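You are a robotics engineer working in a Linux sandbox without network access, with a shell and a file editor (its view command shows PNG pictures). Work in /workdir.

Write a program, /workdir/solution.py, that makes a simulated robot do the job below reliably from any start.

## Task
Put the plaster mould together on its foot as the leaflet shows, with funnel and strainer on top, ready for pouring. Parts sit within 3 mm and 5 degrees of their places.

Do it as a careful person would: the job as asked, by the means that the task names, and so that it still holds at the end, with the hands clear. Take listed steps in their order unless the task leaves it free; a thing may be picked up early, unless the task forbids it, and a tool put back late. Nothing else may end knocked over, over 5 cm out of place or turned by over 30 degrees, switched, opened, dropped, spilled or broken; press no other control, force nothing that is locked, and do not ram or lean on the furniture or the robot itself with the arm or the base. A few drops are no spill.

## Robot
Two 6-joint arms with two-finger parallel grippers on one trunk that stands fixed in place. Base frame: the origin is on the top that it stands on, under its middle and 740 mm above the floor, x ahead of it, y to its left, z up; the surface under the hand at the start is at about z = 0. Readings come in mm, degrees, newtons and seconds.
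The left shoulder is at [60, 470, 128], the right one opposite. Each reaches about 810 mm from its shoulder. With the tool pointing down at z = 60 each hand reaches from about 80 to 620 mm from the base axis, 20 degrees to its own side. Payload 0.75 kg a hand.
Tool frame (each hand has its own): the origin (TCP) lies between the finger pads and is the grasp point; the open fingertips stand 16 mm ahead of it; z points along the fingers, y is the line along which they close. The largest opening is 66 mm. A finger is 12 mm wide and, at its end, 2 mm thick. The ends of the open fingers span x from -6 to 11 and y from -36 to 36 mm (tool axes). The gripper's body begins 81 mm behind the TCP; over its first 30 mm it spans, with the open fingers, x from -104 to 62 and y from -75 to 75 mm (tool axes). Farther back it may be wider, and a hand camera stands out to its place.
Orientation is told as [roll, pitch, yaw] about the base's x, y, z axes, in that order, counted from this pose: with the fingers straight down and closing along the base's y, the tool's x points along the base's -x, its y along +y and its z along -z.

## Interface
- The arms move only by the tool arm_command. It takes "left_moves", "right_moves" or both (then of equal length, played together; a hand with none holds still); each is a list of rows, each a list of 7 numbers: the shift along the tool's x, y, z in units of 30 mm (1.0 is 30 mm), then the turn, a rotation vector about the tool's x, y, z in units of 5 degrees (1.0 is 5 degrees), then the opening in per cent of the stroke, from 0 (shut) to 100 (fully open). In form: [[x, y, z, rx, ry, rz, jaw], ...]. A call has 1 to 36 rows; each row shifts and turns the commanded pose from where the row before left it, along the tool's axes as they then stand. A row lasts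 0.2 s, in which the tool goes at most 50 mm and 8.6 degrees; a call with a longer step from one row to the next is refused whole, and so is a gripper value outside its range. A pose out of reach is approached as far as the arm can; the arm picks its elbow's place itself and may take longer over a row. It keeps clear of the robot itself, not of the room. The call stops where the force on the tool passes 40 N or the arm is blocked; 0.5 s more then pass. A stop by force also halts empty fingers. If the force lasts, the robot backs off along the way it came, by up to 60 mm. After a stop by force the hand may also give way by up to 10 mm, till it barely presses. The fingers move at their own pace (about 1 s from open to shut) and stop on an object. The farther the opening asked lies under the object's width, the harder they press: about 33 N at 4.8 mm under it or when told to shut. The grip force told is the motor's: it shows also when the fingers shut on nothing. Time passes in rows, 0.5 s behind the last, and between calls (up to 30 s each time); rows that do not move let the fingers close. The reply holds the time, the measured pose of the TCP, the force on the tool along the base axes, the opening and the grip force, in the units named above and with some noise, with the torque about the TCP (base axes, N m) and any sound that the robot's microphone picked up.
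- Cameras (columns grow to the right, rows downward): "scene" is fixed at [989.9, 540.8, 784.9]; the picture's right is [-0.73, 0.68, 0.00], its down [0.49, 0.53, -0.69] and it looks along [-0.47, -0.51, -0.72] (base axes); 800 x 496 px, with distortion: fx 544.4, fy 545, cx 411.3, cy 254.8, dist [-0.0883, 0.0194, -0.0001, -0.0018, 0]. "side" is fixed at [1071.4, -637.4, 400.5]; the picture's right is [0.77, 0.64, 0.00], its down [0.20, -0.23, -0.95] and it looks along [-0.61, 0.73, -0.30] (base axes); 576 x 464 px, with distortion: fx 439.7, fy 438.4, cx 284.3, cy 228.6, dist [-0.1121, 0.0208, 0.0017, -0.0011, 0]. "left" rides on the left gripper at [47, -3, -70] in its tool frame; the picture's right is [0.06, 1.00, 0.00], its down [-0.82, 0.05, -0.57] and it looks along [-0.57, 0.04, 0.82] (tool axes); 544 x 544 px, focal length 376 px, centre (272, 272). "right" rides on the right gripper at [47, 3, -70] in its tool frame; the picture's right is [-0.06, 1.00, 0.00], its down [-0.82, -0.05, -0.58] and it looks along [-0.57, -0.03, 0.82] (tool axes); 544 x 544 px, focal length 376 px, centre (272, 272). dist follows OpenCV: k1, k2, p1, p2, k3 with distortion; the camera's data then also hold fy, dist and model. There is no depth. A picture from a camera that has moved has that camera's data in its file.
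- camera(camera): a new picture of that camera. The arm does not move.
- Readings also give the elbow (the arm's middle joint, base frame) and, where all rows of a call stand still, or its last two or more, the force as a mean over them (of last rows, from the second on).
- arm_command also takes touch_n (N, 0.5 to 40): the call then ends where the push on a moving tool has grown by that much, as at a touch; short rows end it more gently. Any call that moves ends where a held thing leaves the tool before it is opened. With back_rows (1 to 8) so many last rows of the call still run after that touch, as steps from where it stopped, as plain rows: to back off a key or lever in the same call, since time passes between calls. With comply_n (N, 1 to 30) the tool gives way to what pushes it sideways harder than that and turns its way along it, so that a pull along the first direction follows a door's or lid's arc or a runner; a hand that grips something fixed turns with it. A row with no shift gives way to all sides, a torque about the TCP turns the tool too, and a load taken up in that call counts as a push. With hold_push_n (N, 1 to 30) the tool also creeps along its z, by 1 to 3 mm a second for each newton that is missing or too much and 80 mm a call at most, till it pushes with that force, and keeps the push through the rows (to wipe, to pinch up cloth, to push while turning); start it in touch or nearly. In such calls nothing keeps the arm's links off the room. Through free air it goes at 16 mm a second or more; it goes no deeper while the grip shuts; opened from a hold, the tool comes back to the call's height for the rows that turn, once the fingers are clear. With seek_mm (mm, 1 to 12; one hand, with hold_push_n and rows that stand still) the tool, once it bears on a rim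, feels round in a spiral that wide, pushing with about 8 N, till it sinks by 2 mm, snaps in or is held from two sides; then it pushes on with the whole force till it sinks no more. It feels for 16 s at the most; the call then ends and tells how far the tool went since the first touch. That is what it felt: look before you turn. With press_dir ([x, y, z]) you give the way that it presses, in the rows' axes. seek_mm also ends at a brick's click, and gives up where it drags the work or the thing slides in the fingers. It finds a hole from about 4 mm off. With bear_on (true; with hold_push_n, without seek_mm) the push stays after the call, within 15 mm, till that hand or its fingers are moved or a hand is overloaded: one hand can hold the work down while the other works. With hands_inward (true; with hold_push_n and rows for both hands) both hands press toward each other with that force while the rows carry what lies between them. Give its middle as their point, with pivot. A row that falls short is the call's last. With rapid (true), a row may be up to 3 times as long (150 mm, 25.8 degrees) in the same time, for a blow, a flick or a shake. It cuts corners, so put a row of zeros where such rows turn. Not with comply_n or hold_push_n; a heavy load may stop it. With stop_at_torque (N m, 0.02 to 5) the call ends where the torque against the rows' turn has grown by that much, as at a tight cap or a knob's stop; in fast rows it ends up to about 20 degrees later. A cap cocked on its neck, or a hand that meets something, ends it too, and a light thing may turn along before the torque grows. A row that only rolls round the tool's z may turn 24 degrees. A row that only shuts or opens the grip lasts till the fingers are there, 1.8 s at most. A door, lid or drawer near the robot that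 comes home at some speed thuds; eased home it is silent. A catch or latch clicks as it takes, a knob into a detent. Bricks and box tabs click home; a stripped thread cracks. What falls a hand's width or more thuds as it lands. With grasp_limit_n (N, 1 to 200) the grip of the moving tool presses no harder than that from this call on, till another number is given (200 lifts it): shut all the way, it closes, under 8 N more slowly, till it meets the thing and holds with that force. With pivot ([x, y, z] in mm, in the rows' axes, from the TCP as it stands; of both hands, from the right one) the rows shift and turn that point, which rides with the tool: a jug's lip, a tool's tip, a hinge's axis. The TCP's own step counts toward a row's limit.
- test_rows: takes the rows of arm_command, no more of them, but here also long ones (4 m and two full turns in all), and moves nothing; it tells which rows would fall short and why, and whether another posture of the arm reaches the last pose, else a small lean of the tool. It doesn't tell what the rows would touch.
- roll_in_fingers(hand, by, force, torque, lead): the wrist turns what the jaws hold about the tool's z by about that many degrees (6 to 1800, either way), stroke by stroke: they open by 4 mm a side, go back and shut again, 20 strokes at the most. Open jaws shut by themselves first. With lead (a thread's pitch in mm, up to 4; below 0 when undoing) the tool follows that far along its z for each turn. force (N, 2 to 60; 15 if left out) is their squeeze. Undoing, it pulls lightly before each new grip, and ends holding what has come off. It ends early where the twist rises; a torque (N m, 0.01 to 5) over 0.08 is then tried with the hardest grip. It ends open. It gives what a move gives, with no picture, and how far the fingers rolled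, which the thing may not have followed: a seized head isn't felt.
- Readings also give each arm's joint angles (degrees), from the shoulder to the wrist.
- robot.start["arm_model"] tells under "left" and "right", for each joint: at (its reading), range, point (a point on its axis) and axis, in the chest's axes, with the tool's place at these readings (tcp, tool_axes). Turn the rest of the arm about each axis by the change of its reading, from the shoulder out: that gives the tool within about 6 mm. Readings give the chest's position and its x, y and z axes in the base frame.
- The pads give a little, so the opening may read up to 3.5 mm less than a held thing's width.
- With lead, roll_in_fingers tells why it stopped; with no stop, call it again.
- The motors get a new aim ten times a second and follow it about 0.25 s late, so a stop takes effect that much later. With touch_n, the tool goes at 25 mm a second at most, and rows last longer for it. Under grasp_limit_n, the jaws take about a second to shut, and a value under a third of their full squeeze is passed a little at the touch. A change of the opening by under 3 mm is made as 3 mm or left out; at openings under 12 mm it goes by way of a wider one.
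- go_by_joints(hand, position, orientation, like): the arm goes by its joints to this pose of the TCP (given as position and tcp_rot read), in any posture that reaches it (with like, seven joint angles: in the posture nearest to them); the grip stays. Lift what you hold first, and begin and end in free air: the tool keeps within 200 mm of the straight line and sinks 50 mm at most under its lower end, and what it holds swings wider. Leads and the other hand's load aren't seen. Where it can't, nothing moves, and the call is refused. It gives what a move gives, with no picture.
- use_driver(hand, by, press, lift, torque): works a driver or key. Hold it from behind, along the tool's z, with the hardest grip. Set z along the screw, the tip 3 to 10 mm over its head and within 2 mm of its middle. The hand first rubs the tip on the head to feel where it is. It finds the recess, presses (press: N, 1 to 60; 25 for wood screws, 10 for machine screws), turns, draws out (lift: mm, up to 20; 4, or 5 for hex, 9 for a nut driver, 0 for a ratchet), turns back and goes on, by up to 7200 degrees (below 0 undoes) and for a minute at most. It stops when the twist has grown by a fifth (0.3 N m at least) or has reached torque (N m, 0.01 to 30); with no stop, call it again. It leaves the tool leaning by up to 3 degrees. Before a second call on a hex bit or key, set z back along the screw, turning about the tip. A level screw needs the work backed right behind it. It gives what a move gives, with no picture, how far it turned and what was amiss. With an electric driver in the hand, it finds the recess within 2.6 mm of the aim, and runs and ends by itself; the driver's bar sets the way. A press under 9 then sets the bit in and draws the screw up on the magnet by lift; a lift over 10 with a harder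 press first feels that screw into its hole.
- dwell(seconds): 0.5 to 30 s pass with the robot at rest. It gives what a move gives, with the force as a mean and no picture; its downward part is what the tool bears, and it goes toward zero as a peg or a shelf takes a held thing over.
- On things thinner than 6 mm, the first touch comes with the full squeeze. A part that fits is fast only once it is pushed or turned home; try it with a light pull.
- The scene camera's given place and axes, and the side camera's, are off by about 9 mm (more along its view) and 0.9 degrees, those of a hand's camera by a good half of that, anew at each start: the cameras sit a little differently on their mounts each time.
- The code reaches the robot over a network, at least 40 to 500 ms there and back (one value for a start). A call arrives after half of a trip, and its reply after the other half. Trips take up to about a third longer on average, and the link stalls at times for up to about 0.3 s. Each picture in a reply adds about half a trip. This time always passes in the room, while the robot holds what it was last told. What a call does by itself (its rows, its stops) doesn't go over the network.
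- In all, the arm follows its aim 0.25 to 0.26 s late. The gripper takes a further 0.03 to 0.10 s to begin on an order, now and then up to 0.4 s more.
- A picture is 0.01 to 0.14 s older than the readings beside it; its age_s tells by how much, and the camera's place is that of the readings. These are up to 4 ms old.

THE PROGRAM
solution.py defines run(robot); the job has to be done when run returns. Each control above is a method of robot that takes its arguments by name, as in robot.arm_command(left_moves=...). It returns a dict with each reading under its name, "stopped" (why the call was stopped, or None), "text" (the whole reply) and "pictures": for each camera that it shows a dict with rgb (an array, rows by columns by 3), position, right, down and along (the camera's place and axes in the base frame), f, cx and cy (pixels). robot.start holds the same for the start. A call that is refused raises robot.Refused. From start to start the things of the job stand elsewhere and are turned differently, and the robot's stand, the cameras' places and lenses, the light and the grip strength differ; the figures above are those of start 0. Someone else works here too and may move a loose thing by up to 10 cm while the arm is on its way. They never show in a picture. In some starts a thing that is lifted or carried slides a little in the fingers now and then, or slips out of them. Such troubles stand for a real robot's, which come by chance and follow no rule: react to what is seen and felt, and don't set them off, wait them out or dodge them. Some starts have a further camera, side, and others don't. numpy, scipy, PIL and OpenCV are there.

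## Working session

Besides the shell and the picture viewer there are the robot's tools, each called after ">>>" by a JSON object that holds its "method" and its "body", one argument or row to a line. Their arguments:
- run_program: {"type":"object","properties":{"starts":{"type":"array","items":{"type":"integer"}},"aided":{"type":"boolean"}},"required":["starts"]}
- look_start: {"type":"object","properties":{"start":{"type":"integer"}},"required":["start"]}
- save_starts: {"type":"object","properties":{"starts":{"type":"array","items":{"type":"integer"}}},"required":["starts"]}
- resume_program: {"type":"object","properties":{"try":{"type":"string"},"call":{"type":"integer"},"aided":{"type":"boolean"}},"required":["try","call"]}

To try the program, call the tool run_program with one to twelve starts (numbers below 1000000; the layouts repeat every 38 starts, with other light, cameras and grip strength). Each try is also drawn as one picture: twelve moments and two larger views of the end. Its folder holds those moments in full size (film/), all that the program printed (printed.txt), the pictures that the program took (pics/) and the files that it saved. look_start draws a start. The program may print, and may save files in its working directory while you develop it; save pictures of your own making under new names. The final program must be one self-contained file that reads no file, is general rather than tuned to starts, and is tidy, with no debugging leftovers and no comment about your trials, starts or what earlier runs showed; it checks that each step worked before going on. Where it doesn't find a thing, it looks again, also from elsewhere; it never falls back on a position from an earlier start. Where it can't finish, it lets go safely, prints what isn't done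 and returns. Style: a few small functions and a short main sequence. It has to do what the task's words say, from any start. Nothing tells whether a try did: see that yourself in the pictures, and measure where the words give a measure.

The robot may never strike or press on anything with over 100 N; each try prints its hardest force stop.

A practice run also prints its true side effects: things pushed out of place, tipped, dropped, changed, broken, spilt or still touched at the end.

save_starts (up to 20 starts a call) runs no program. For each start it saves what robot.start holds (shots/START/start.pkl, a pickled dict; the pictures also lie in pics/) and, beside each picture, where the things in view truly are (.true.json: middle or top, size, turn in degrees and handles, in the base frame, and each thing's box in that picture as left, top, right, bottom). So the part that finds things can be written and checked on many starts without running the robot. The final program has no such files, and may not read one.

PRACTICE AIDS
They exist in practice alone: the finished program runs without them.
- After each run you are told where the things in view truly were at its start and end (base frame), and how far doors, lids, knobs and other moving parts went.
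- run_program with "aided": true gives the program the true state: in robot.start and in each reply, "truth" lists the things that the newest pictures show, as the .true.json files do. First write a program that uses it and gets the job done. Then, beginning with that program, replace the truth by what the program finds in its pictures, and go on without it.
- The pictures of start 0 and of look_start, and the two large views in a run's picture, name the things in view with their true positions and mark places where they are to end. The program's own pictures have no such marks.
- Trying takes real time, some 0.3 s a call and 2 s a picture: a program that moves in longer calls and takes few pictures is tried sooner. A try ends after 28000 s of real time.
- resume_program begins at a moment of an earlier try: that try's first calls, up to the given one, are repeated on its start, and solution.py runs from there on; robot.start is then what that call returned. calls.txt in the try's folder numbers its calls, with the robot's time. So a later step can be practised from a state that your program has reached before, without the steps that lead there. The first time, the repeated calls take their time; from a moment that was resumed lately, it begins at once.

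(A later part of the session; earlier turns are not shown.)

```bash
cd /workdir; wc -l src/*; cat mk.sh b.sh; cat src/10_math.py src/20_shapes.py
```

```text
   87 src/10_math.py
  136 src/20_shapes.py
  252 src/30_vision.py
  162 src/35_find.py
  163 src/40_arm.py
  181 src/50_room.py
  227 src/55_grips.py
  166 src/60_look.py
  151 src/70_skills.py
  194 src/90_main.py
 1719 total
#!/bin/bash
cd /workdir; cat src/[1-9]*.py dev/dbg.py "$@" > solution.py; python -c "import ast;ast.parse(open('solution.py').read())"
#!/bin/bash
cat "$@" > /workdir/solution.py
"""Puts the plaster vase mould together on its foot, in the order of its leaflet.

Parts are found by fitting their edges to pictures. One hand carries a part while the
other hand's camera watches and steers it into place. Units: mm, degrees, newtons.
"""
import copy
from collections import namedtuple
from operator import attrgetter

import cv2
import numpy as np
from scipy.linalg import block_diag
from scipy.spatial.transform import Rotation

# ---------------------------------------------------------------- poses

UP = np.array([0.0, 0.0, 1.0])
inv = np.linalg.inv
norm = np.linalg.norm


def shift(x=0.0, y=0.0, z=0.0):
    pose = np.eye(4)
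    pose[:3, 3] = x, y, z
    return pose


def turn(axis, degrees):
    i, j = {"x": (1, 2), "y": (2, 0), "z": (0, 1)}[axis]
    pose = np.eye(4)
    pose[i, i] = pose[j, j] = np.cos(np.radians(degrees))
    pose[j, i] = np.sin(np.radians(degrees))
    pose[i, j] = -pose[j, i]
    return pose


def make_pose(axes, position):
    pose = shift(*position)
    pose[:3, :3] = axes
    return pose


def rotation(vector):
    return cv2.Rodrigues(np.radians(np.asarray(vector, float)))[0]


def rotation_vector(axes):
    return Rotation.from_matrix(axes[:3, :3]).as_rotvec(degrees=True)


def apply(pose, points):
    return np.asarray(points, float) @ pose[:3, :3].T + pose[:3, 3]


def nudged(pose, step, pivot):
    """The pose shifted by step[:3] and turned about the pivot by the rotation vector step[3:]."""
    axes = rotation(step[3:])
    return make_pose(axes @ pose[:3, :3], axes @ (pose[:3, 3] - pivot) + pivot + step[:3])


def step_between(start, end, pivot):
    """The step with which nudged() turns start into end."""
    motion = end @ inv(start)
    return np.r_[apply(motion, pivot) - pivot, rotation_vector(motion)]


def doubt(*deviations):
    """The covariance of independent errors of these sizes."""
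    return np.diag(np.square(deviations, dtype=float))


def unit(vector):
    return vector / (norm(vector, axis=-1, keepdims=True) + 1e-12)


def bearing(vector):
    return np.degrees(np.arctan2(vector[1], vector[0]))


def wrap(degrees, period=360):
    return (degrees + period / 2) % period - period / 2


def tilt_of(pose):
    return np.degrees(np.arccos(np.clip(pose[2, 2], -1, 1)))


# ---------------------------------------------------------------- shapes of the parts

def line(start, end, spacing=2.5):
    """Points along an edge, each followed by the edge's direction."""
    start, end = np.array(start, float), np.array(end, float)
    count = max(1, round(norm(end - start) / spacing))
    points = start + (end - start) * (np.arange(count)[:, None] + 0.5) / count
    return np.hstack([points, np.tile(unit(end - start), (count, 1))])


def ring(radius, z, half_angle):
    count = round(np.radians(2 * half_angle) * radius / 2.5)
    angle = np.radians(half_angle) * ((2 * np.arange(count) + 1) / count - 1)
    cos, sin = np.cos(angle), np.sin(angle)
    return np.column_stack([radius * cos, radius * sin, z + 0 * cos, -sin, cos, 0 * cos])


def box_edges(low, high):
    corners = [np.where([k & 1, k & 2, k & 4], high, low) for k in range(8)]
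    return [line(corners[k], corners[k | bit]) for k in range(8) for bit in (1, 2, 4) if not k & bit]


class Shape:
    """A turned part: its (radius, height) profile, the corners of it that show as rings, and
    the stretches of it that show as an outline. Lugs and handles are boxes."""

    def __init__(self, name, colour, profile, rings, sides, boxes=(), lines=(), half_angle=180, spin=0, rests=(0,)):
        self.name, self.colour, self.half_angle, self.spin = name, colour, half_angle, spin
        self.profile, self.sides, self.boxes = np.array(profile, float), sides, np.array(boxes, float)
        self.fixed_edges = np.vstack([ring(*profile[i], half_angle) for i in rings] + list(lines)
                                     + [edge for box in boxes for edge in box_edges(*box)])
        rims = [ring(r, z, half_angle)[:, :3] for r, z in profile if r > 1]
        self.hull = np.vstack(rims + [self.fixed_edges[:, :3]])
        outline = np.vstack([line((*a, 0), (*b, 0))[:, :2] for a, b in zip(profile, profile[1:] + profile[:1])])
        self.skin = np.vstack([ring(r, z, half_angle)[:, :3] for r, z in outline if r > 1]
                              + [np.mgrid[[slice(a, b, 2) for a, b in zip(*box)]].reshape(3, -1).T for box in boxes])
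        self.sparse = self.hull[np.unique(np.round(self.hull / 19), axis=0, return_index=True)[1]]
        self.middle = (self.hull.min(0) + self.hull.max(0)) / 2
        self.radius = norm(self.hull - self.middle, axis=1).max()
        self.rests = [self.grounded(turn("y", angle)) for angle in rests]
        section = np.zeros((400, 300), np.uint8)
        cv2.fillPoly(section, [np.round((self.profile + [0, 2]) * 64).astype(np.int32)], 1, shift=4)
        self.depth = cv2.distanceTransform(section, cv2.DIST_L2, 3) / 4

    def grounded(self, pose):
        """The pose shifted so that the part touches the table, with its middle over the origin."""
        return shift(*-np.r_[apply(pose, self.middle)[:2], apply(pose, self.hull)[:, 2].min()]) @ pose

    def contains(self, points):
        x, y, z = np.moveaxis(points, -1, 0)
        radius = np.hypot(x, y)
        rows, columns = np.clip(z * 4 + 8.5, 0, 399).astype(int), np.minimum(radius * 4 + 0.5, 299).astype(int)
        inside = self.depth[rows, columns] > 0.45
        if self.half_angle < 180:
            key = np.maximum(0, 3.1 - 0.8 * abs(radius - KEY_RADIUS))
            inside &= 0.866 * x - 0.5 * abs(y) > 0.45 - np.sign(y) * key
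        for low, high in self.boxes:
            inside |= ((points > low + 0.3) & (points < high - 0.3)).all(-1)
        return inside

    def edges(self, eye):
        """The fixed edges, and the outline of the round faces as seen from the eye."""
        found = [self.fixed_edges]
        for i in self.sides:
            (r0, z0), (r1, z1) = self.profile[i], self.profile[i + 1]
            cos = (r0 - (r1 - r0) / (z1 - z0) * (z0 - eye[2])) / max(np.hypot(eye[0], eye[1]), 1e-6)
            for sign in (-1, 1) if abs(cos) < 1 else ():
                angle = wrap(bearing(eye) + sign * np.degrees(np.arccos(cos)))
                if abs(angle) < self.half_angle:
                    found.append(line(*apply(turn("z", angle), [(r0, 0, z0), (r1, 0, z1)])))
        return np.vstack(found)


KEY_RADIUS = 40.8
WALL_PROFILE = [(50.85, 0), (50.85, 66.2), (46.87, 66.2), (46.87, 88.1), (44.85, 90.1), (23.2, 90.1), (20.9, 88),
                (20.9, 83.1), (16.4, 83.1), (16.3, 76), (17.5, 70), (20.3, 62), (24.3, 55), (28.3, 48),
                (31, 42), (32.1, 36), (31.7, 30), (30.3, 22), (27.9, 15), (23.3, 7), (17.7, 0)]


def wall_face_edges(side, key_width):
    """The edges of one joint face of a wall: its groove (side -1) or its tongue (side 1)."""
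    def at(radius, z, height=0.0):
        return apply(turn("z", 60 * side), (radius, height - 0.15 * side, z))

    inner, outer = KEY_RADIUS - key_width, KEY_RADIUS + key_width
    outline = WALL_PROFILE[:4], [(inner, 90)] + WALL_PROFILE[5:] + [(inner, 0), (inner, 90)]
    edges = [line(at(*a), at(*b)) for chain in outline for a, b in zip(chain, chain[1:])]
    edges += [line(at(KEY_RADIUS, 0, 3.1), at(KEY_RADIUS, 90, 3.1)), line(at(outer, 0), at(outer, 66))]
    return edges + [line(at(r, z), at(KEY_RADIUS, z, 3.1)) for r in (inner, outer) for z in (0, 90)]


FOOT = Shape("foot", "pale", [(0, 0), (64.4, 0), (65.9, 1.7), (65.9, 27.9), (64.2, 30.2), (53.85, 30), (51.8, 28),
                              (51.8, 20.1), (0, 20.1)], rings=[2, 3, 4, 5, 6, 7], sides=[2])
WALL = Shape("wall", "pale", WALL_PROFILE, rings=[0, 1, 2, 3, 4, 5, 8, 20], sides=[0, 2], half_angle=59.8,
             lines=wall_face_edges(-1, 4.2) + wall_face_edges(1, 3.8), spin=360, rests=(0, 90, -90))
HOOP = Shape("hoop", "red", [(48.1, 0.1), (50.33, 0.1), (50.33, 18.1), (48.1, 18)], rings=[0, 1, 2, 3], sides=[1],
             boxes=[((50.2, -6.2, 2), (72.6, 6.2, 16.5)), ((-72.6, -6.2, 2), (-50.2, 6.2, 16.5))], spin=180)
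COLLAR = Shape("collar", "pale", [(14.3, 0), (19.3, 0), (20, 6.7), (28.9, 6.7), (28.9, 29.7), (28.35, 31), (15.5, 30.9),
                                  (14.3, 29.5)], rings=[0, 1, 3, 4, 5, 6], sides=[3], rests=(0, 90, 180))
FUNNEL = Shape("funnel", "blue", [(9.55, 0), (11.8, 0), (13.2, 4), (13.2, 19.8), (20.6, 19.8), (40.55, 49.3), (40.6, 64),
                                  (37.5, 64.1), (37.5, 51), (18.5, 23), (9.55, 22)],
               rings=[0, 1, 3, 4, 5, 6, 7], sides=[1, 2, 4, 5], rests=(180, 59, 0))
STRAINER = Shape("strainer", "pale", [(0, 0), (34.75, 0), (34.75, 11), (43.08, 11), (43.08, 14), (32.38, 14),
                                      (31.9, 1.15), (0, 1.15)], rings=[1, 3, 4, 5, 6], sides=[1], spin=360,
                 boxes=[((42.9, -5.9, 13.2), (92, 5.9, 21))], rests=(0, 175))


class Gripper:
    """The room that a gripper takes at some opening, in its tool frame."""
    middle, radius = np.array([0.0, 0.0, -70.0]), 150.0

    def __init__(self, width, margin):
        self.width, self.margin = width, margin

    def contains(self, points):
        x, y, z = np.moveaxis(points, -1, 0)
        back, out, margin = 16 - z, abs(y) - self.width / 2, self.margin
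        finger = ((back > -margin) & (back < 100) & (out > -margin) & (out < np.minimum(2 + 0.45 * back, 34) + margin)
                  & (x > -1.4 - 0.36 * back - margin) & (x < np.minimum(8.7 + 0.21 * back, 22) + margin))
        knuckle = (z < -30) & (z > -85) & (out > -margin) & (out < 34 + margin) & (x > 0) & (x < 24 + margin)
        body = (z < -78) & (abs(y) < np.where(z > -112, 70, 35)) & (abs(x + 5) < 35)
        return finger | knuckle | body


class Thing:
    """A shape at a pose. Its doubt, a covariance, tells by what step that pose may be off."""

    def __init__(self, shape, pose, doubt=None):
        self.shape, self.pose, self.doubt = shape, pose, doubt
        self.score, self.seen, self.step = 0.0, 0, None

    @property
    def pivot(self):
        return apply(self.pose, self.shape.middle)
```

```bash
cd /workdir; cat src/30_vision.py src/35_find.py
```

```text
# ---------------------------------------------------------------- fitting shapes to pictures

EDGE_VARIANCE = 2.0


class View:
    """A picture without distortion, and the pose of its camera (x right, y down, z along)."""

    def __init__(self, picture):
        self.rgb = np.ascontiguousarray(picture["rgb"])
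        self.focus = np.array([picture["f"], picture.get("fy", picture["f"])], float)
        self.centre = np.array([picture["cx"], picture["cy"]]) - 0.5
        if "dist" in picture:
            lens = np.array([[self.focus[0], 0, self.centre[0]], [0, self.focus[1], self.centre[1]], [0, 0, 1]])
            self.rgb = cv2.undistort(self.rgb, lens, np.array(picture["dist"], float))
        left, _, right = np.linalg.svd(np.column_stack([picture[axis] for axis in ("right", "down", "along")]))
        self.pose = make_pose(left @ right, picture["position"])
        self.size = np.array(self.rgb.shape[1::-1])
        self.smooth = cv2.GaussianBlur(self.rgb.astype(np.float32), (0, 0), 0.75)
        self.grain = max(0.5, float(np.median(abs(np.diff(self.smooth, axis=1)))))
        self.doubt, self.blockers, self.cache = None, [], {}

    @property
    def pivot(self):
        return self.pose[:3, 3]

    def project(self, points):
        local = (points - self.pose[:3, 3]) @ self.pose[:3, :3]
        return local[..., :2] / np.maximum(local[..., 2:], 1.0) * self.focus + self.centre

    def rays(self, pixels):
        return np.insert((pixels - self.centre) / self.focus, 2, 1.0, axis=-1) @ self.pose[:3, :3].T

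    def ground(self, pixels, height):
        rays = self.rays(np.asarray(pixels, float))
        return self.pose[:3, 3] + rays * (height - self.pose[2, 3]) / np.minimum(rays[..., 2:], -1e-3)

    def shows(self, pixels, border=3):
        return ((pixels > border) & (pixels < self.size - 1 - border)).all(-1)

    def trace(self, pose, edges):
        """Where edges at this pose lie in the picture, and the picture's directions across them."""
        pixels = self.project(apply(pose, edges[:, :3]))
        along = self.project(apply(pose, edges[:, :3] + 0.1 * edges[:, 3:])) - pixels
        return pixels, unit(along)[:, ::-1] * [-1, 1]

    def sample(self, pixels, across, offsets, sideways=0.0):
        spots = (pixels + across[:, ::-1] * [-sideways, sideways])[:, None] + across[:, None] * offsets[:, None]
        spots = spots.astype(np.float32)
        return cv2.remap(self.smooth, spots[..., 0], spots[..., 1], cv2.INTER_CUBIC, borderMode=cv2.BORDER_REPLICATE)

    def steps_across(self, pixels, across, span):
        """The offsets at which the colour steps, within span of each pixel, and how clearly (0 to 1)."""
        offsets = np.arange(-span - 1, span + 1.1, 0.5)
        colours = sum(self.sample(pixels, across, offsets, sideways) for sideways in (-1.3, 0, 1.3)) / 3
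        slope = norm(colours[:, 2:] - colours[:, :-2], axis=2) / 1.73
        where, strength = peaks(slope, offsets[1:-1])
        return where, np.clip((strength - 1.5 * self.grain) / (5 + 2 * self.grain), 0, 3) ** 0.5


def peaks(curves, offsets):
    """The refined place and the height of each local maximum; the height is 0 elsewhere."""
    before, here, after = curves[:, :-2], curves[:, 1:-1], curves[:, 2:]
    fine = 0.5 * (before - after) / np.minimum(before - 2 * here + after, -1e-6)
    return (offsets[1:-1] + np.clip(fine, -0.5, 0.5) * (offsets[1] - offsets[0]),
            np.where((here > before) & (here >= after), here, 0))


def hidden(points, eye, blockers):
    """Which of the points the blockers hide from the eye."""
    result = np.zeros(len(points), bool)
    for blocker in blockers:
        shape, local = blocker.shape, inv(blocker.pose)
        starts, end = apply(local, points), apply(local, eye)
        ways = unit(end - starts)
        nearest = ((shape.middle - starts) * ways).sum(1)
        half = np.sqrt(np.maximum(shape.radius ** 2 - ((shape.middle - starts) ** 2).sum(1) + nearest ** 2, 0))
        first, last = np.maximum(nearest - half, 0.8), np.minimum(nearest + half, norm(end - starts, axis=1) - 8)
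        test = np.flatnonzero((last > first) & ~result)
        if len(test):
            along = np.linspace(first[test], last[test], 110, axis=1, dtype=np.float32)[..., None]
            spots = starts[test, None].astype(np.float32) + ways[test, None].astype(np.float32) * along
            result[test] = shape.contains(spots).any(1)
    return result


def grippers_in(view):
    return [Thing(blocker.shape, view.pose @ blocker.pose) for blocker in view.blockers]


def visible_edges(view, thing, others=(), every=1):
    eye = view.pose[:3, 3]
    edges = thing.shape.edges(apply(inv(thing.pose), eye))[::every]
    points = apply(thing.pose, edges[:, :3])
    not_end_on = abs(((edges[:, 3:] @ thing.pose[:3, :3].T) * unit(eye - points)).sum(1)) < 0.93
    keep = not_end_on & view.shows(view.project(points))
    blockers = [thing] + [other for other in others if other is not thing] + grippers_in(view)
    return edges[keep][~hidden(points[keep], eye, blockers)]


def edge_equations(view, thing, edges, span):
    """The colour steps near each edge point, and how the point moves in the picture with a
    small shift of the thing or a turn of it about the origin."""
    pixels, across = view.trace(thing.pose, edges)
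    points = apply(thing.pose, edges[:, :3])
    local = (points - view.pose[:3, 3]) @ view.pose[:3, :3]
    pull = across * view.focus / local[:, 2:]
    pull = np.column_stack([pull, -(pull * local[:, :2]).sum(1) / local[:, 2]]) @ view.pose[:3, :3].T
    where, clear = view.steps_across(pixels, across, span)
    return points, pull, where, clear * view.shows(pixels)[:, None]


def adjust(views, things, spans, free, priors=None, edges=None, others=()):
    """Moves the free ones of the views and things till the edges lie on the pictures, looking spans
    pixels far, round by round. Each thing's score becomes the share of its edges that were found.
    Gives the doubt that is left."""
    priors = priors or [item.pose for item in free]
    edges = edges or [[visible_edges(view, thing, [*things, *others]) for thing in things] for view in views]
    pairs = [(v, t, e) for v, row in zip(views, edges) for t, e in zip(things, row) if len(e) > 5]
    stiffness = EDGE_VARIANCE * inv(block_diag(*[item.doubt for item in free]))
    for thing in things:
        thing.score, thing.seen = 0.0, 0
    if not pairs:
        return EDGE_VARIANCE * inv(stiffness)
    for span in spans:
        blocks = []
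        for view, thing, seen in pairs:
            points, pull, where, clear = edge_equations(view, thing, seen, span)
            signs = [(item is thing) - (item is view) for item in free]
            slope = np.hstack([sign * np.hstack([pull, np.radians(np.cross(points - item.pivot, pull))])
                               for sign, item in zip(signs, free)])
            blocks.append((slope, where, clear, np.full(len(points), things.index(thing))))
        slope, where, clear, owner = (np.concatenate(column) for column in zip(*blocks))
        drift = np.concatenate([step_between(prior, item.pose, item.pivot) for prior, item in zip(priors, free)])
        step, rows = np.zeros(len(drift)), np.arange(len(slope))
        for width in np.array([0.6, 0.45, 0.33, 0.25]) * span:
            misses = where - (slope @ step)[:, None]
            best = (clear / (1 + (misses / (1.5 * width)) ** 2)).argmax(1)
            miss, found = misses[rows, best], np.minimum(clear[rows, best], 1)
            weighted = slope.T * (found / (1 + (miss / width) ** 2) ** 2 / max(1.0, width) ** 2)
            step = np.linalg.solve(weighted @ slope + stiffness, weighted @ where[rows, best] - stiffness @ drift)
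        for k, item in enumerate(free):
            item.pose = nudged(item.pose, step[6 * k:6 * k + 6], item.pivot)
    for k, thing in enumerate(things):
        thing.seen = (owner == k).sum()
        thing.score = float((found * np.exp(-miss ** 2))[owner == k].sum() / max(30, thing.seen))
    return EDGE_VARIANCE * inv(weighted @ slope + stiffness)


def edge_maps(view):
    """For each of eight directions, how clearly the colour steps that way at each pixel."""
    if "edges" not in view.cache:
        blurred = cv2.GaussianBlur(view.smooth, (0, 0), 0.8)
        dx, dy = cv2.Sobel(blurred, -1, 1, 0) / 8, cv2.Sobel(blurred, -1, 0, 1) / 8
        total = np.sqrt((dx ** 2 + dy ** 2).mean(2)) + 1e-6
        clear = np.clip((total - view.grain) / (4 + view.grain), 0, 1.5) ** 0.7
        maps = [np.sqrt(((dx * np.cos(a) + dy * np.sin(a)) ** 2).mean(2)) / total for a in np.arange(8) * np.pi / 8]
        view.cache["edges"] = [(clear * share ** 6).astype(np.float32) for share in maps]
    return view.cache["edges"]


def sum_of_shifts(maps, pixels, reach):
    """The mean of maps[k] at pixels[k] + shift, for all shifts up to reach."""
    total = np.zeros((2 * reach + 1, 2 * reach + 1), np.float32)
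    for layer, (x, y) in zip(maps, np.round(pixels).astype(int) - reach):
        window = layer[max(y, 0):max(y + 2 * reach + 1, 0), max(x, 0):max(x + 2 * reach + 1, 0)]
        total[max(-y, 0):max(-y, 0) + window.shape[0], max(-x, 0):max(-x, 0) + window.shape[1]] += window
    return total / max(len(pixels), 1)


def edge_shifts(view, maps, things, edges, reach):
    """How well the things' edges lie on the picture, for all shifts up to reach."""
    pixels, across = (np.vstack(x) for x in zip(*[view.trace(t.pose, e) for t, e in zip(things, edges)]))
    directions = np.round(np.arctan2(across[:, 1], across[:, 0]) * 8 / np.pi).astype(int) % 8
    return sum_of_shifts([maps[k] for k in directions], pixels, reach)


def sideways_step(view, point, pixels):
    """The shift that moves a point by so many pixels in the picture."""
    depth = (point - view.pose[:3, 3]) @ view.pose[:3, 2]
    return view.pose[:3, :2] @ (pixels / view.focus * depth)


def steps_within(limit, spacing):
    return np.arange(-int(limit / spacing), int(limit / spacing) + 1) * spacing


def turned_poses(thing, pose):
    """The pose, and others spun or tipped from it as far as the thing's doubt makes likely."""
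    tip, _, spin = np.sqrt(thing.doubt.diagonal()[3:])
    spun = [pose @ turn("z", angle) for angle in steps_within(1.6 * spin * bool(thing.shape.spin), 4)]
    tips = [np.r_[0, 0, 0, apply(turn("z", way), (1.5 * tip, 0, 0))] for way in range(0, 360 * (tip > 6), 60)]
    return spun + [nudged(pose, step, apply(pose, thing.shape.middle)) for step in tips]


def track(view, things, free, reach, others=(), tries=5):
    """Fits the view to the things, or the one thing to the view, whichever is free, from up to
    reach mm off. Gives the share of the edges that were found."""
    prior, sign = free.pose, -1 if free is view else 1
    edges = [visible_edges(view, thing, [*things, *others]) for thing in things]
    counts = np.array([len(seen) for seen in edges])
    if counts.sum() < 20:
        return 0.0
    centre = np.vstack([apply(t.pose, e[:, :3]) for t, e in zip(things, edges)]).mean(0)
    distance, guesses = norm(centre - view.pivot), []
    pixels = int(min(110, reach * view.focus[0] / distance) + 2)
    for depth in steps_within(min(reach, 24), distance / 25):
        for turned in [prior] if free is view else turned_poses(free, prior):
            free.pose = shift(*(depth * unit(centre - view.pivot))) @ turned
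            scores = edge_shifts(view, edge_maps(view), things, [seen[::2] for seen in edges], pixels)
            _, best, _, place = cv2.minMaxLoc(cv2.GaussianBlur(scores, (0, 0), 1.5))
            guesses.append((best, shift(*sign * sideways_step(view, centre, np.subtract(place, pixels))) @ free.pose))
    results, guesses = [], [pose for _, pose in sorted(guesses, key=lambda guess: -guess[0])[:tries]]
    for free.pose, spans in [(prior, (4, 3, 2))] + [(pose, (9, 6, 4, 3, 2)) for pose in (prior, *guesses)]:
        adjust([view], things, spans, [free], [prior], [edges])
        results.append((counts @ [thing.score for thing in things], free.pose))
    free.pose = max(results, key=lambda result: result[0])[1]
    view.doubt_left = adjust([view], things, (4, 3, 2, 2), [free], [prior], others=others)
    return counts @ [thing.score for thing in things] / counts.sum()


FINGER_EDGES = [((8.85, 2.19, 15), (13.93, 12.88, -10)), ((-0.37, -0.09, 15.8), (7.13, -0.09, 15.8)),
                ((-1.87, 0.1, 14), (-16.01, 4.04, -25))]


def fit_mount(view, mount, width):
    """The camera's true pose in the tool frame, from the outline of the dark fingers in its
    picture, and the share of that outline found."""
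    sides = [np.vstack([line(*np.add(ends, (0, width / 2, 0)) * (1, side, 1), 1.0) for ends in FINGER_EDGES])
             for side in (-1, 1)]
    cores = np.repeat([(4, -width / 2 - 2, 0), (4, width / 2 + 2, 0)], len(sides[0]), axis=0)
    edges, fingers, stiffness = np.vstack(sides), Thing(None, np.eye(4)), np.array([4, 4, 6, 0.4, 0.4, 0.4]) ** -2
    view.pose, rows = mount, np.arange(len(edges))
    for span in (50, 35, 25, 15, 10, 6, 4, 3):
        pixels, across = view.trace(fingers.pose, edges)
        outward = np.sign(((pixels - view.project(cores)) * across).sum(1))[:, None]
        offsets = np.arange(-span - 3, span + 3.1, 0.5)
        grey = view.sample(pixels, across * outward, offsets).mean(2)
        where, rise = peaks((grey[:, 7:-5] - grey[:, 5:-7]) * (grey[:, :-12] < 90), offsets[6:-6])
        best = (rise * np.exp(-0.5 * (where / span) ** 2)).argmax(1)
        target, found = where[rows, best], (rise[rows, best] > 4) & view.shows(pixels)
        points, pull = edge_equations(view, fingers, edges, 1)[:2]
        slope = -outward * np.hstack([pull, np.radians(np.cross(points - view.pose[:3, 3], pull))])
        drift, step = step_between(mount, view.pose, view.pose[:3, 3]), np.zeros(6)
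        for _ in range(5):
            weight = found / ((span / 5) ** 2 + (target - slope @ step) ** 2)
            step = np.linalg.solve((slope.T * weight) @ slope + np.diag(stiffness),
                                   (slope.T * weight) @ target - stiffness * drift)
        view.pose = nudged(view.pose, step, view.pose[:3, 3])
    return view.pose, np.mean(found & (abs(target - slope @ step) < 0.7))


# ---------------------------------------------------------------- finding parts on the table

WORK_AREA = np.array([[200, -660], [720, 660]])
BOARD_TOP = 10
LEAFLET_HALF_WIDTH, LEAFLET_HEIGHT, LEAFLET_LEAN = 210, 265, 0.51
LEAFLET_GUESSES = np.array([shift(x, y) @ turn("z", yaw) for x in range(220, 321, 4) for y in range(-180, 181, 6)
                            for yaw in (-3, 0, 3)])


def loose(shape, reach=12):
    """How far a resting part may lie off a guess. Flat parts may lean on the edge of a board."""
    lean = 10 if shape in (HOOP, STRAINER) else 3
    return doubt(reach, reach, reach, lean, lean, 8)


def grown(mask, pixels):
    return cv2.dilate(mask.astype(np.uint8), cv2.getStructuringElement(cv2.MORPH_ELLIPSE, (2 * pixels + 1,) * 2)) > 0


def closed(mask, pixels):
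    return ~grown(~grown(mask, pixels), pixels)


def on_card(y, z):
    """Points of the leaflet, which leans back from its lower edge, in its own frame."""
    return np.stack(np.broadcast_arrays(-LEAFLET_LEAN * np.asarray(z), y, z), -1).reshape(-1, 3)


def leaflet_votes(view):
    """For each guess at the leaflet's pose, how well its outline parts pale card from wood."""
    signs, votes = np.pad(view.masks["pale"] * 1.0 - view.wood, 1), 0
    for side in (-1, 1):
        edge, half = on_card(np.linspace(-200, 200, 30), 0), LEAFLET_HALF_WIDTH - 6 * side
        outline = np.vstack([edge - (6 * side, 0, 0), on_card([[-half], [half]], np.linspace(15, 120, 12))])
        points = outline @ LEAFLET_GUESSES[:, :3, :3].transpose(0, 2, 1) + LEAFLET_GUESSES[:, None, :3, 3]
        columns, rows = np.clip(view.project(points) + 1.5, 0, view.size + 1).astype(int).T
        votes += side * signs[rows, columns].sum(0)
    return votes


def enlarged(view, coarse):
    return cv2.resize(coarse.astype(np.uint8), view.size, interpolation=cv2.INTER_NEAREST) > 0


def mark_colours(view):
    """Marks the pixels that are clear of the fingers, those of them that are paler, bluer or redder
    than the wood, and the wood."""
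    view.grid = np.stack(np.meshgrid(*(np.arange(4, size, 8) for size in view.size)), -1)
    ground = view.ground(view.grid, 20)
    covered = grown(hidden(ground.reshape(-1, 3), view.pivot, grippers_in(view)).reshape(ground.shape[:2]), 1)
    view.free = enlarged(view, ~covered)
    view.in_area = enlarged(view, ((ground[..., :2] > WORK_AREA[0]) & (ground[..., :2] < WORK_AREA[1])).all(-1))
    log = np.log(cv2.GaussianBlur(view.smooth, (0, 0), 1) + 5)
    sample = view.free & view.in_area & enlarged(view, ground[..., 0] > 300)
    blue, red = (tint - np.median(tint[sample]) for tint in (log[..., 2] - log[..., 0], log[..., 0] - log[..., 1]))
    masks = {"pale": (blue > 0.135) & (blue < 0.62), "blue": blue > 0.62, "red": red > 0.27}
    view.masks = {colour: mask & view.free for colour, mask in masks.items()}
    view.wood = view.free & ~grown(masks["pale"] | masks["blue"] | masks["red"], 2)
    view.purple = cv2.GaussianBlur(log @ (0.4, -1, 0.53), (0, 0), 2)


def mark_work_area(view, leaflet):
    """Narrows the marks to the work area beside the leaflet, and tells the table's wood from a board's."""
    eye, rays = apply(inv(leaflet), view.pivot), view.rays(view.grid) @ leaflet[:3, :3]
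    normal = np.array([1, 0, LEAFLET_LEAN])
    hits = eye - rays * (eye @ normal / np.minimum(rays @ normal, -1e-3))[..., None]
    view.free &= view.in_area & enlarged(view, (abs(hits[..., 1]) > LEAFLET_HALF_WIDTH + 24) | (hits[..., 2] < -8))
    view.masks = {colour: mask & view.free for colour, mask in view.masks.items()}
    wood = view.wood & view.free
    view.table = wood & (view.purple < np.percentile(view.purple[wood], 25) + 0.045)
    view.board = wood & ~view.table


def silhouette(view, thing):
    pixels = view.project(apply(thing.pose, thing.shape.skin))
    mask = np.zeros(view.rgb.shape[:2], bool)
    mask[tuple(np.round(pixels[view.shows(pixels, 0)]).astype(int).T[::-1])] = True
    return closed(mask, 3)


def in_plain_view(view, thing):
    pixels = view.project(apply(thing.pose, thing.shape.skin))
    return view.shows(pixels).all() and view.free[tuple(pixels.astype(int).T[::-1])].mean() > 0.9


def resting_things(shape):
    """The ways in which a shape may rest, the usual ones first, each with how likely it is."""
    for rest in shape.rests:
        for yaw in range(0, (shape.spin or 1) if abs(rest[2, 2]) > 0.99 else 360, 18):
            yield Thing(shape, shift(z=5) @ turn("z", yaw) @ rest, loose(shape)), 1 if rest is shape.rests[0] else 0.88


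def explain(view, maps, seed, blob, shapes, known):
    """The resting part that best explains a blob of colour round a pixel, and how well."""
    guesses = []
    for shape in shapes:
        for thing, likely in resting_things(shape):
            thing.pose = shift(*(view.ground(seed, thing.pivot[2]) - thing.pivot)) @ thing.pose
            edges = visible_edges(view, thing, known, every=2)
            if len(edges) > 30:
                reach = int(45 * view.focus[0] / norm(thing.pivot - view.pivot))
                _, best, _, place = cv2.minMaxLoc(edge_shifts(view, maps, [thing], [edges], reach))
                middle = view.ground(view.project(thing.pivot) + place - reach, thing.pivot[2])
                thing.pose = shift(*(middle - thing.pivot)) @ thing.pose
                guesses.append((best * overlap(view, thing, blob), likely, thing))
    results = [(0.0, None)]
    for _, likely, thing in sorted(guesses, key=lambda guess: -guess[0])[:8]:
        results.append((likely * track(view, [thing], thing, 6, known, tries=2) * overlap(view, thing, blob), thing))
    return max(results, key=lambda result: result[0])


def overlap(view, thing, blob):
    """How well a thing and a blob of its colour cover each other."""
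    shown, mask = silhouette(view, thing) & view.free, view.masks[thing.shape.colour]
    return np.sqrt(grown(mask, 2)[shown].mean() * grown(shown, 2)[blob & mask].mean()) if shown.any() else 0.0


def find_parts(view, shapes, known):
    """The parts of these shapes that are in plain view beside the known things."""
    found = []
    for colour, mask in view.masks.items():
        wanted = [shape for shape in shapes if shape.colour == colour]
        near = grown(mask, 4) | ~view.free
        maps = [cv2.GaussianBlur(layer * near - 0.5 * ~near, (0, 0), 1.5) for layer in edge_maps(view)]
        left = closed(mask, 50 if colour == "red" else 3)
        for thing in known:
            left &= ~grown(closed(silhouette(view, thing), 50), 6)
        for _ in range(8 if wanted else 0):
            _, depth, _, seed = cv2.minMaxLoc(cv2.distanceTransform(left.astype(np.uint8), cv2.DIST_L2, 3))
            if depth < 9:
                break
            blob = cv2.connectedComponents(left.astype(np.uint8))[1]
            blob = blob == blob[seed[::-1]]
            seed = np.clip(np.mean(np.nonzero(blob), 1)[::-1], np.subtract(seed, 30), np.add(seed, 30))
            merit, best = explain(view, maps, seed, blob, wanted, [*known, *found]) if mask[blob].any() else (0, None)
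            if merit > 0.45 and in_plain_view(view, best):
                found.append(best)
                blob = grown(closed(silhouette(view, best), 50), 8)
            left &= ~blob
    return found


def places_in(view, mask, spacing, outline):
    """The places of a grid on the table round which all points of the outline show in the mask."""
    places = np.mgrid[340:661:spacing, -560:561:spacing, 0:1].reshape(3, -1).T
    pixels = view.project(places[:, None] + outline)
    seen = view.shows(pixels).all(1)
    columns, rows = np.moveaxis(pixels[seen].astype(int), -1, 0)
    return {tuple(place) for place in places[seen][mask[rows, columns].mean(1) > 0.995]}


def bare_spots(view):
    """The places where the picture shows a hand's breadth of bare table."""
    return places_in(view, view.table, 20, np.vstack([ring(radius, 0, 180)[:, :3] for radius in (12, 30, 47)]))


def board_spots(view, old):
    """The places that a board covers, by the picture and the old ones that it does not show bare."""
    top = [(0, 0, BOARD_TOP)]
    return old - places_in(view, view.table, 10, top) | places_in(view, ~closed(~view.board, 6), 10, top)
```

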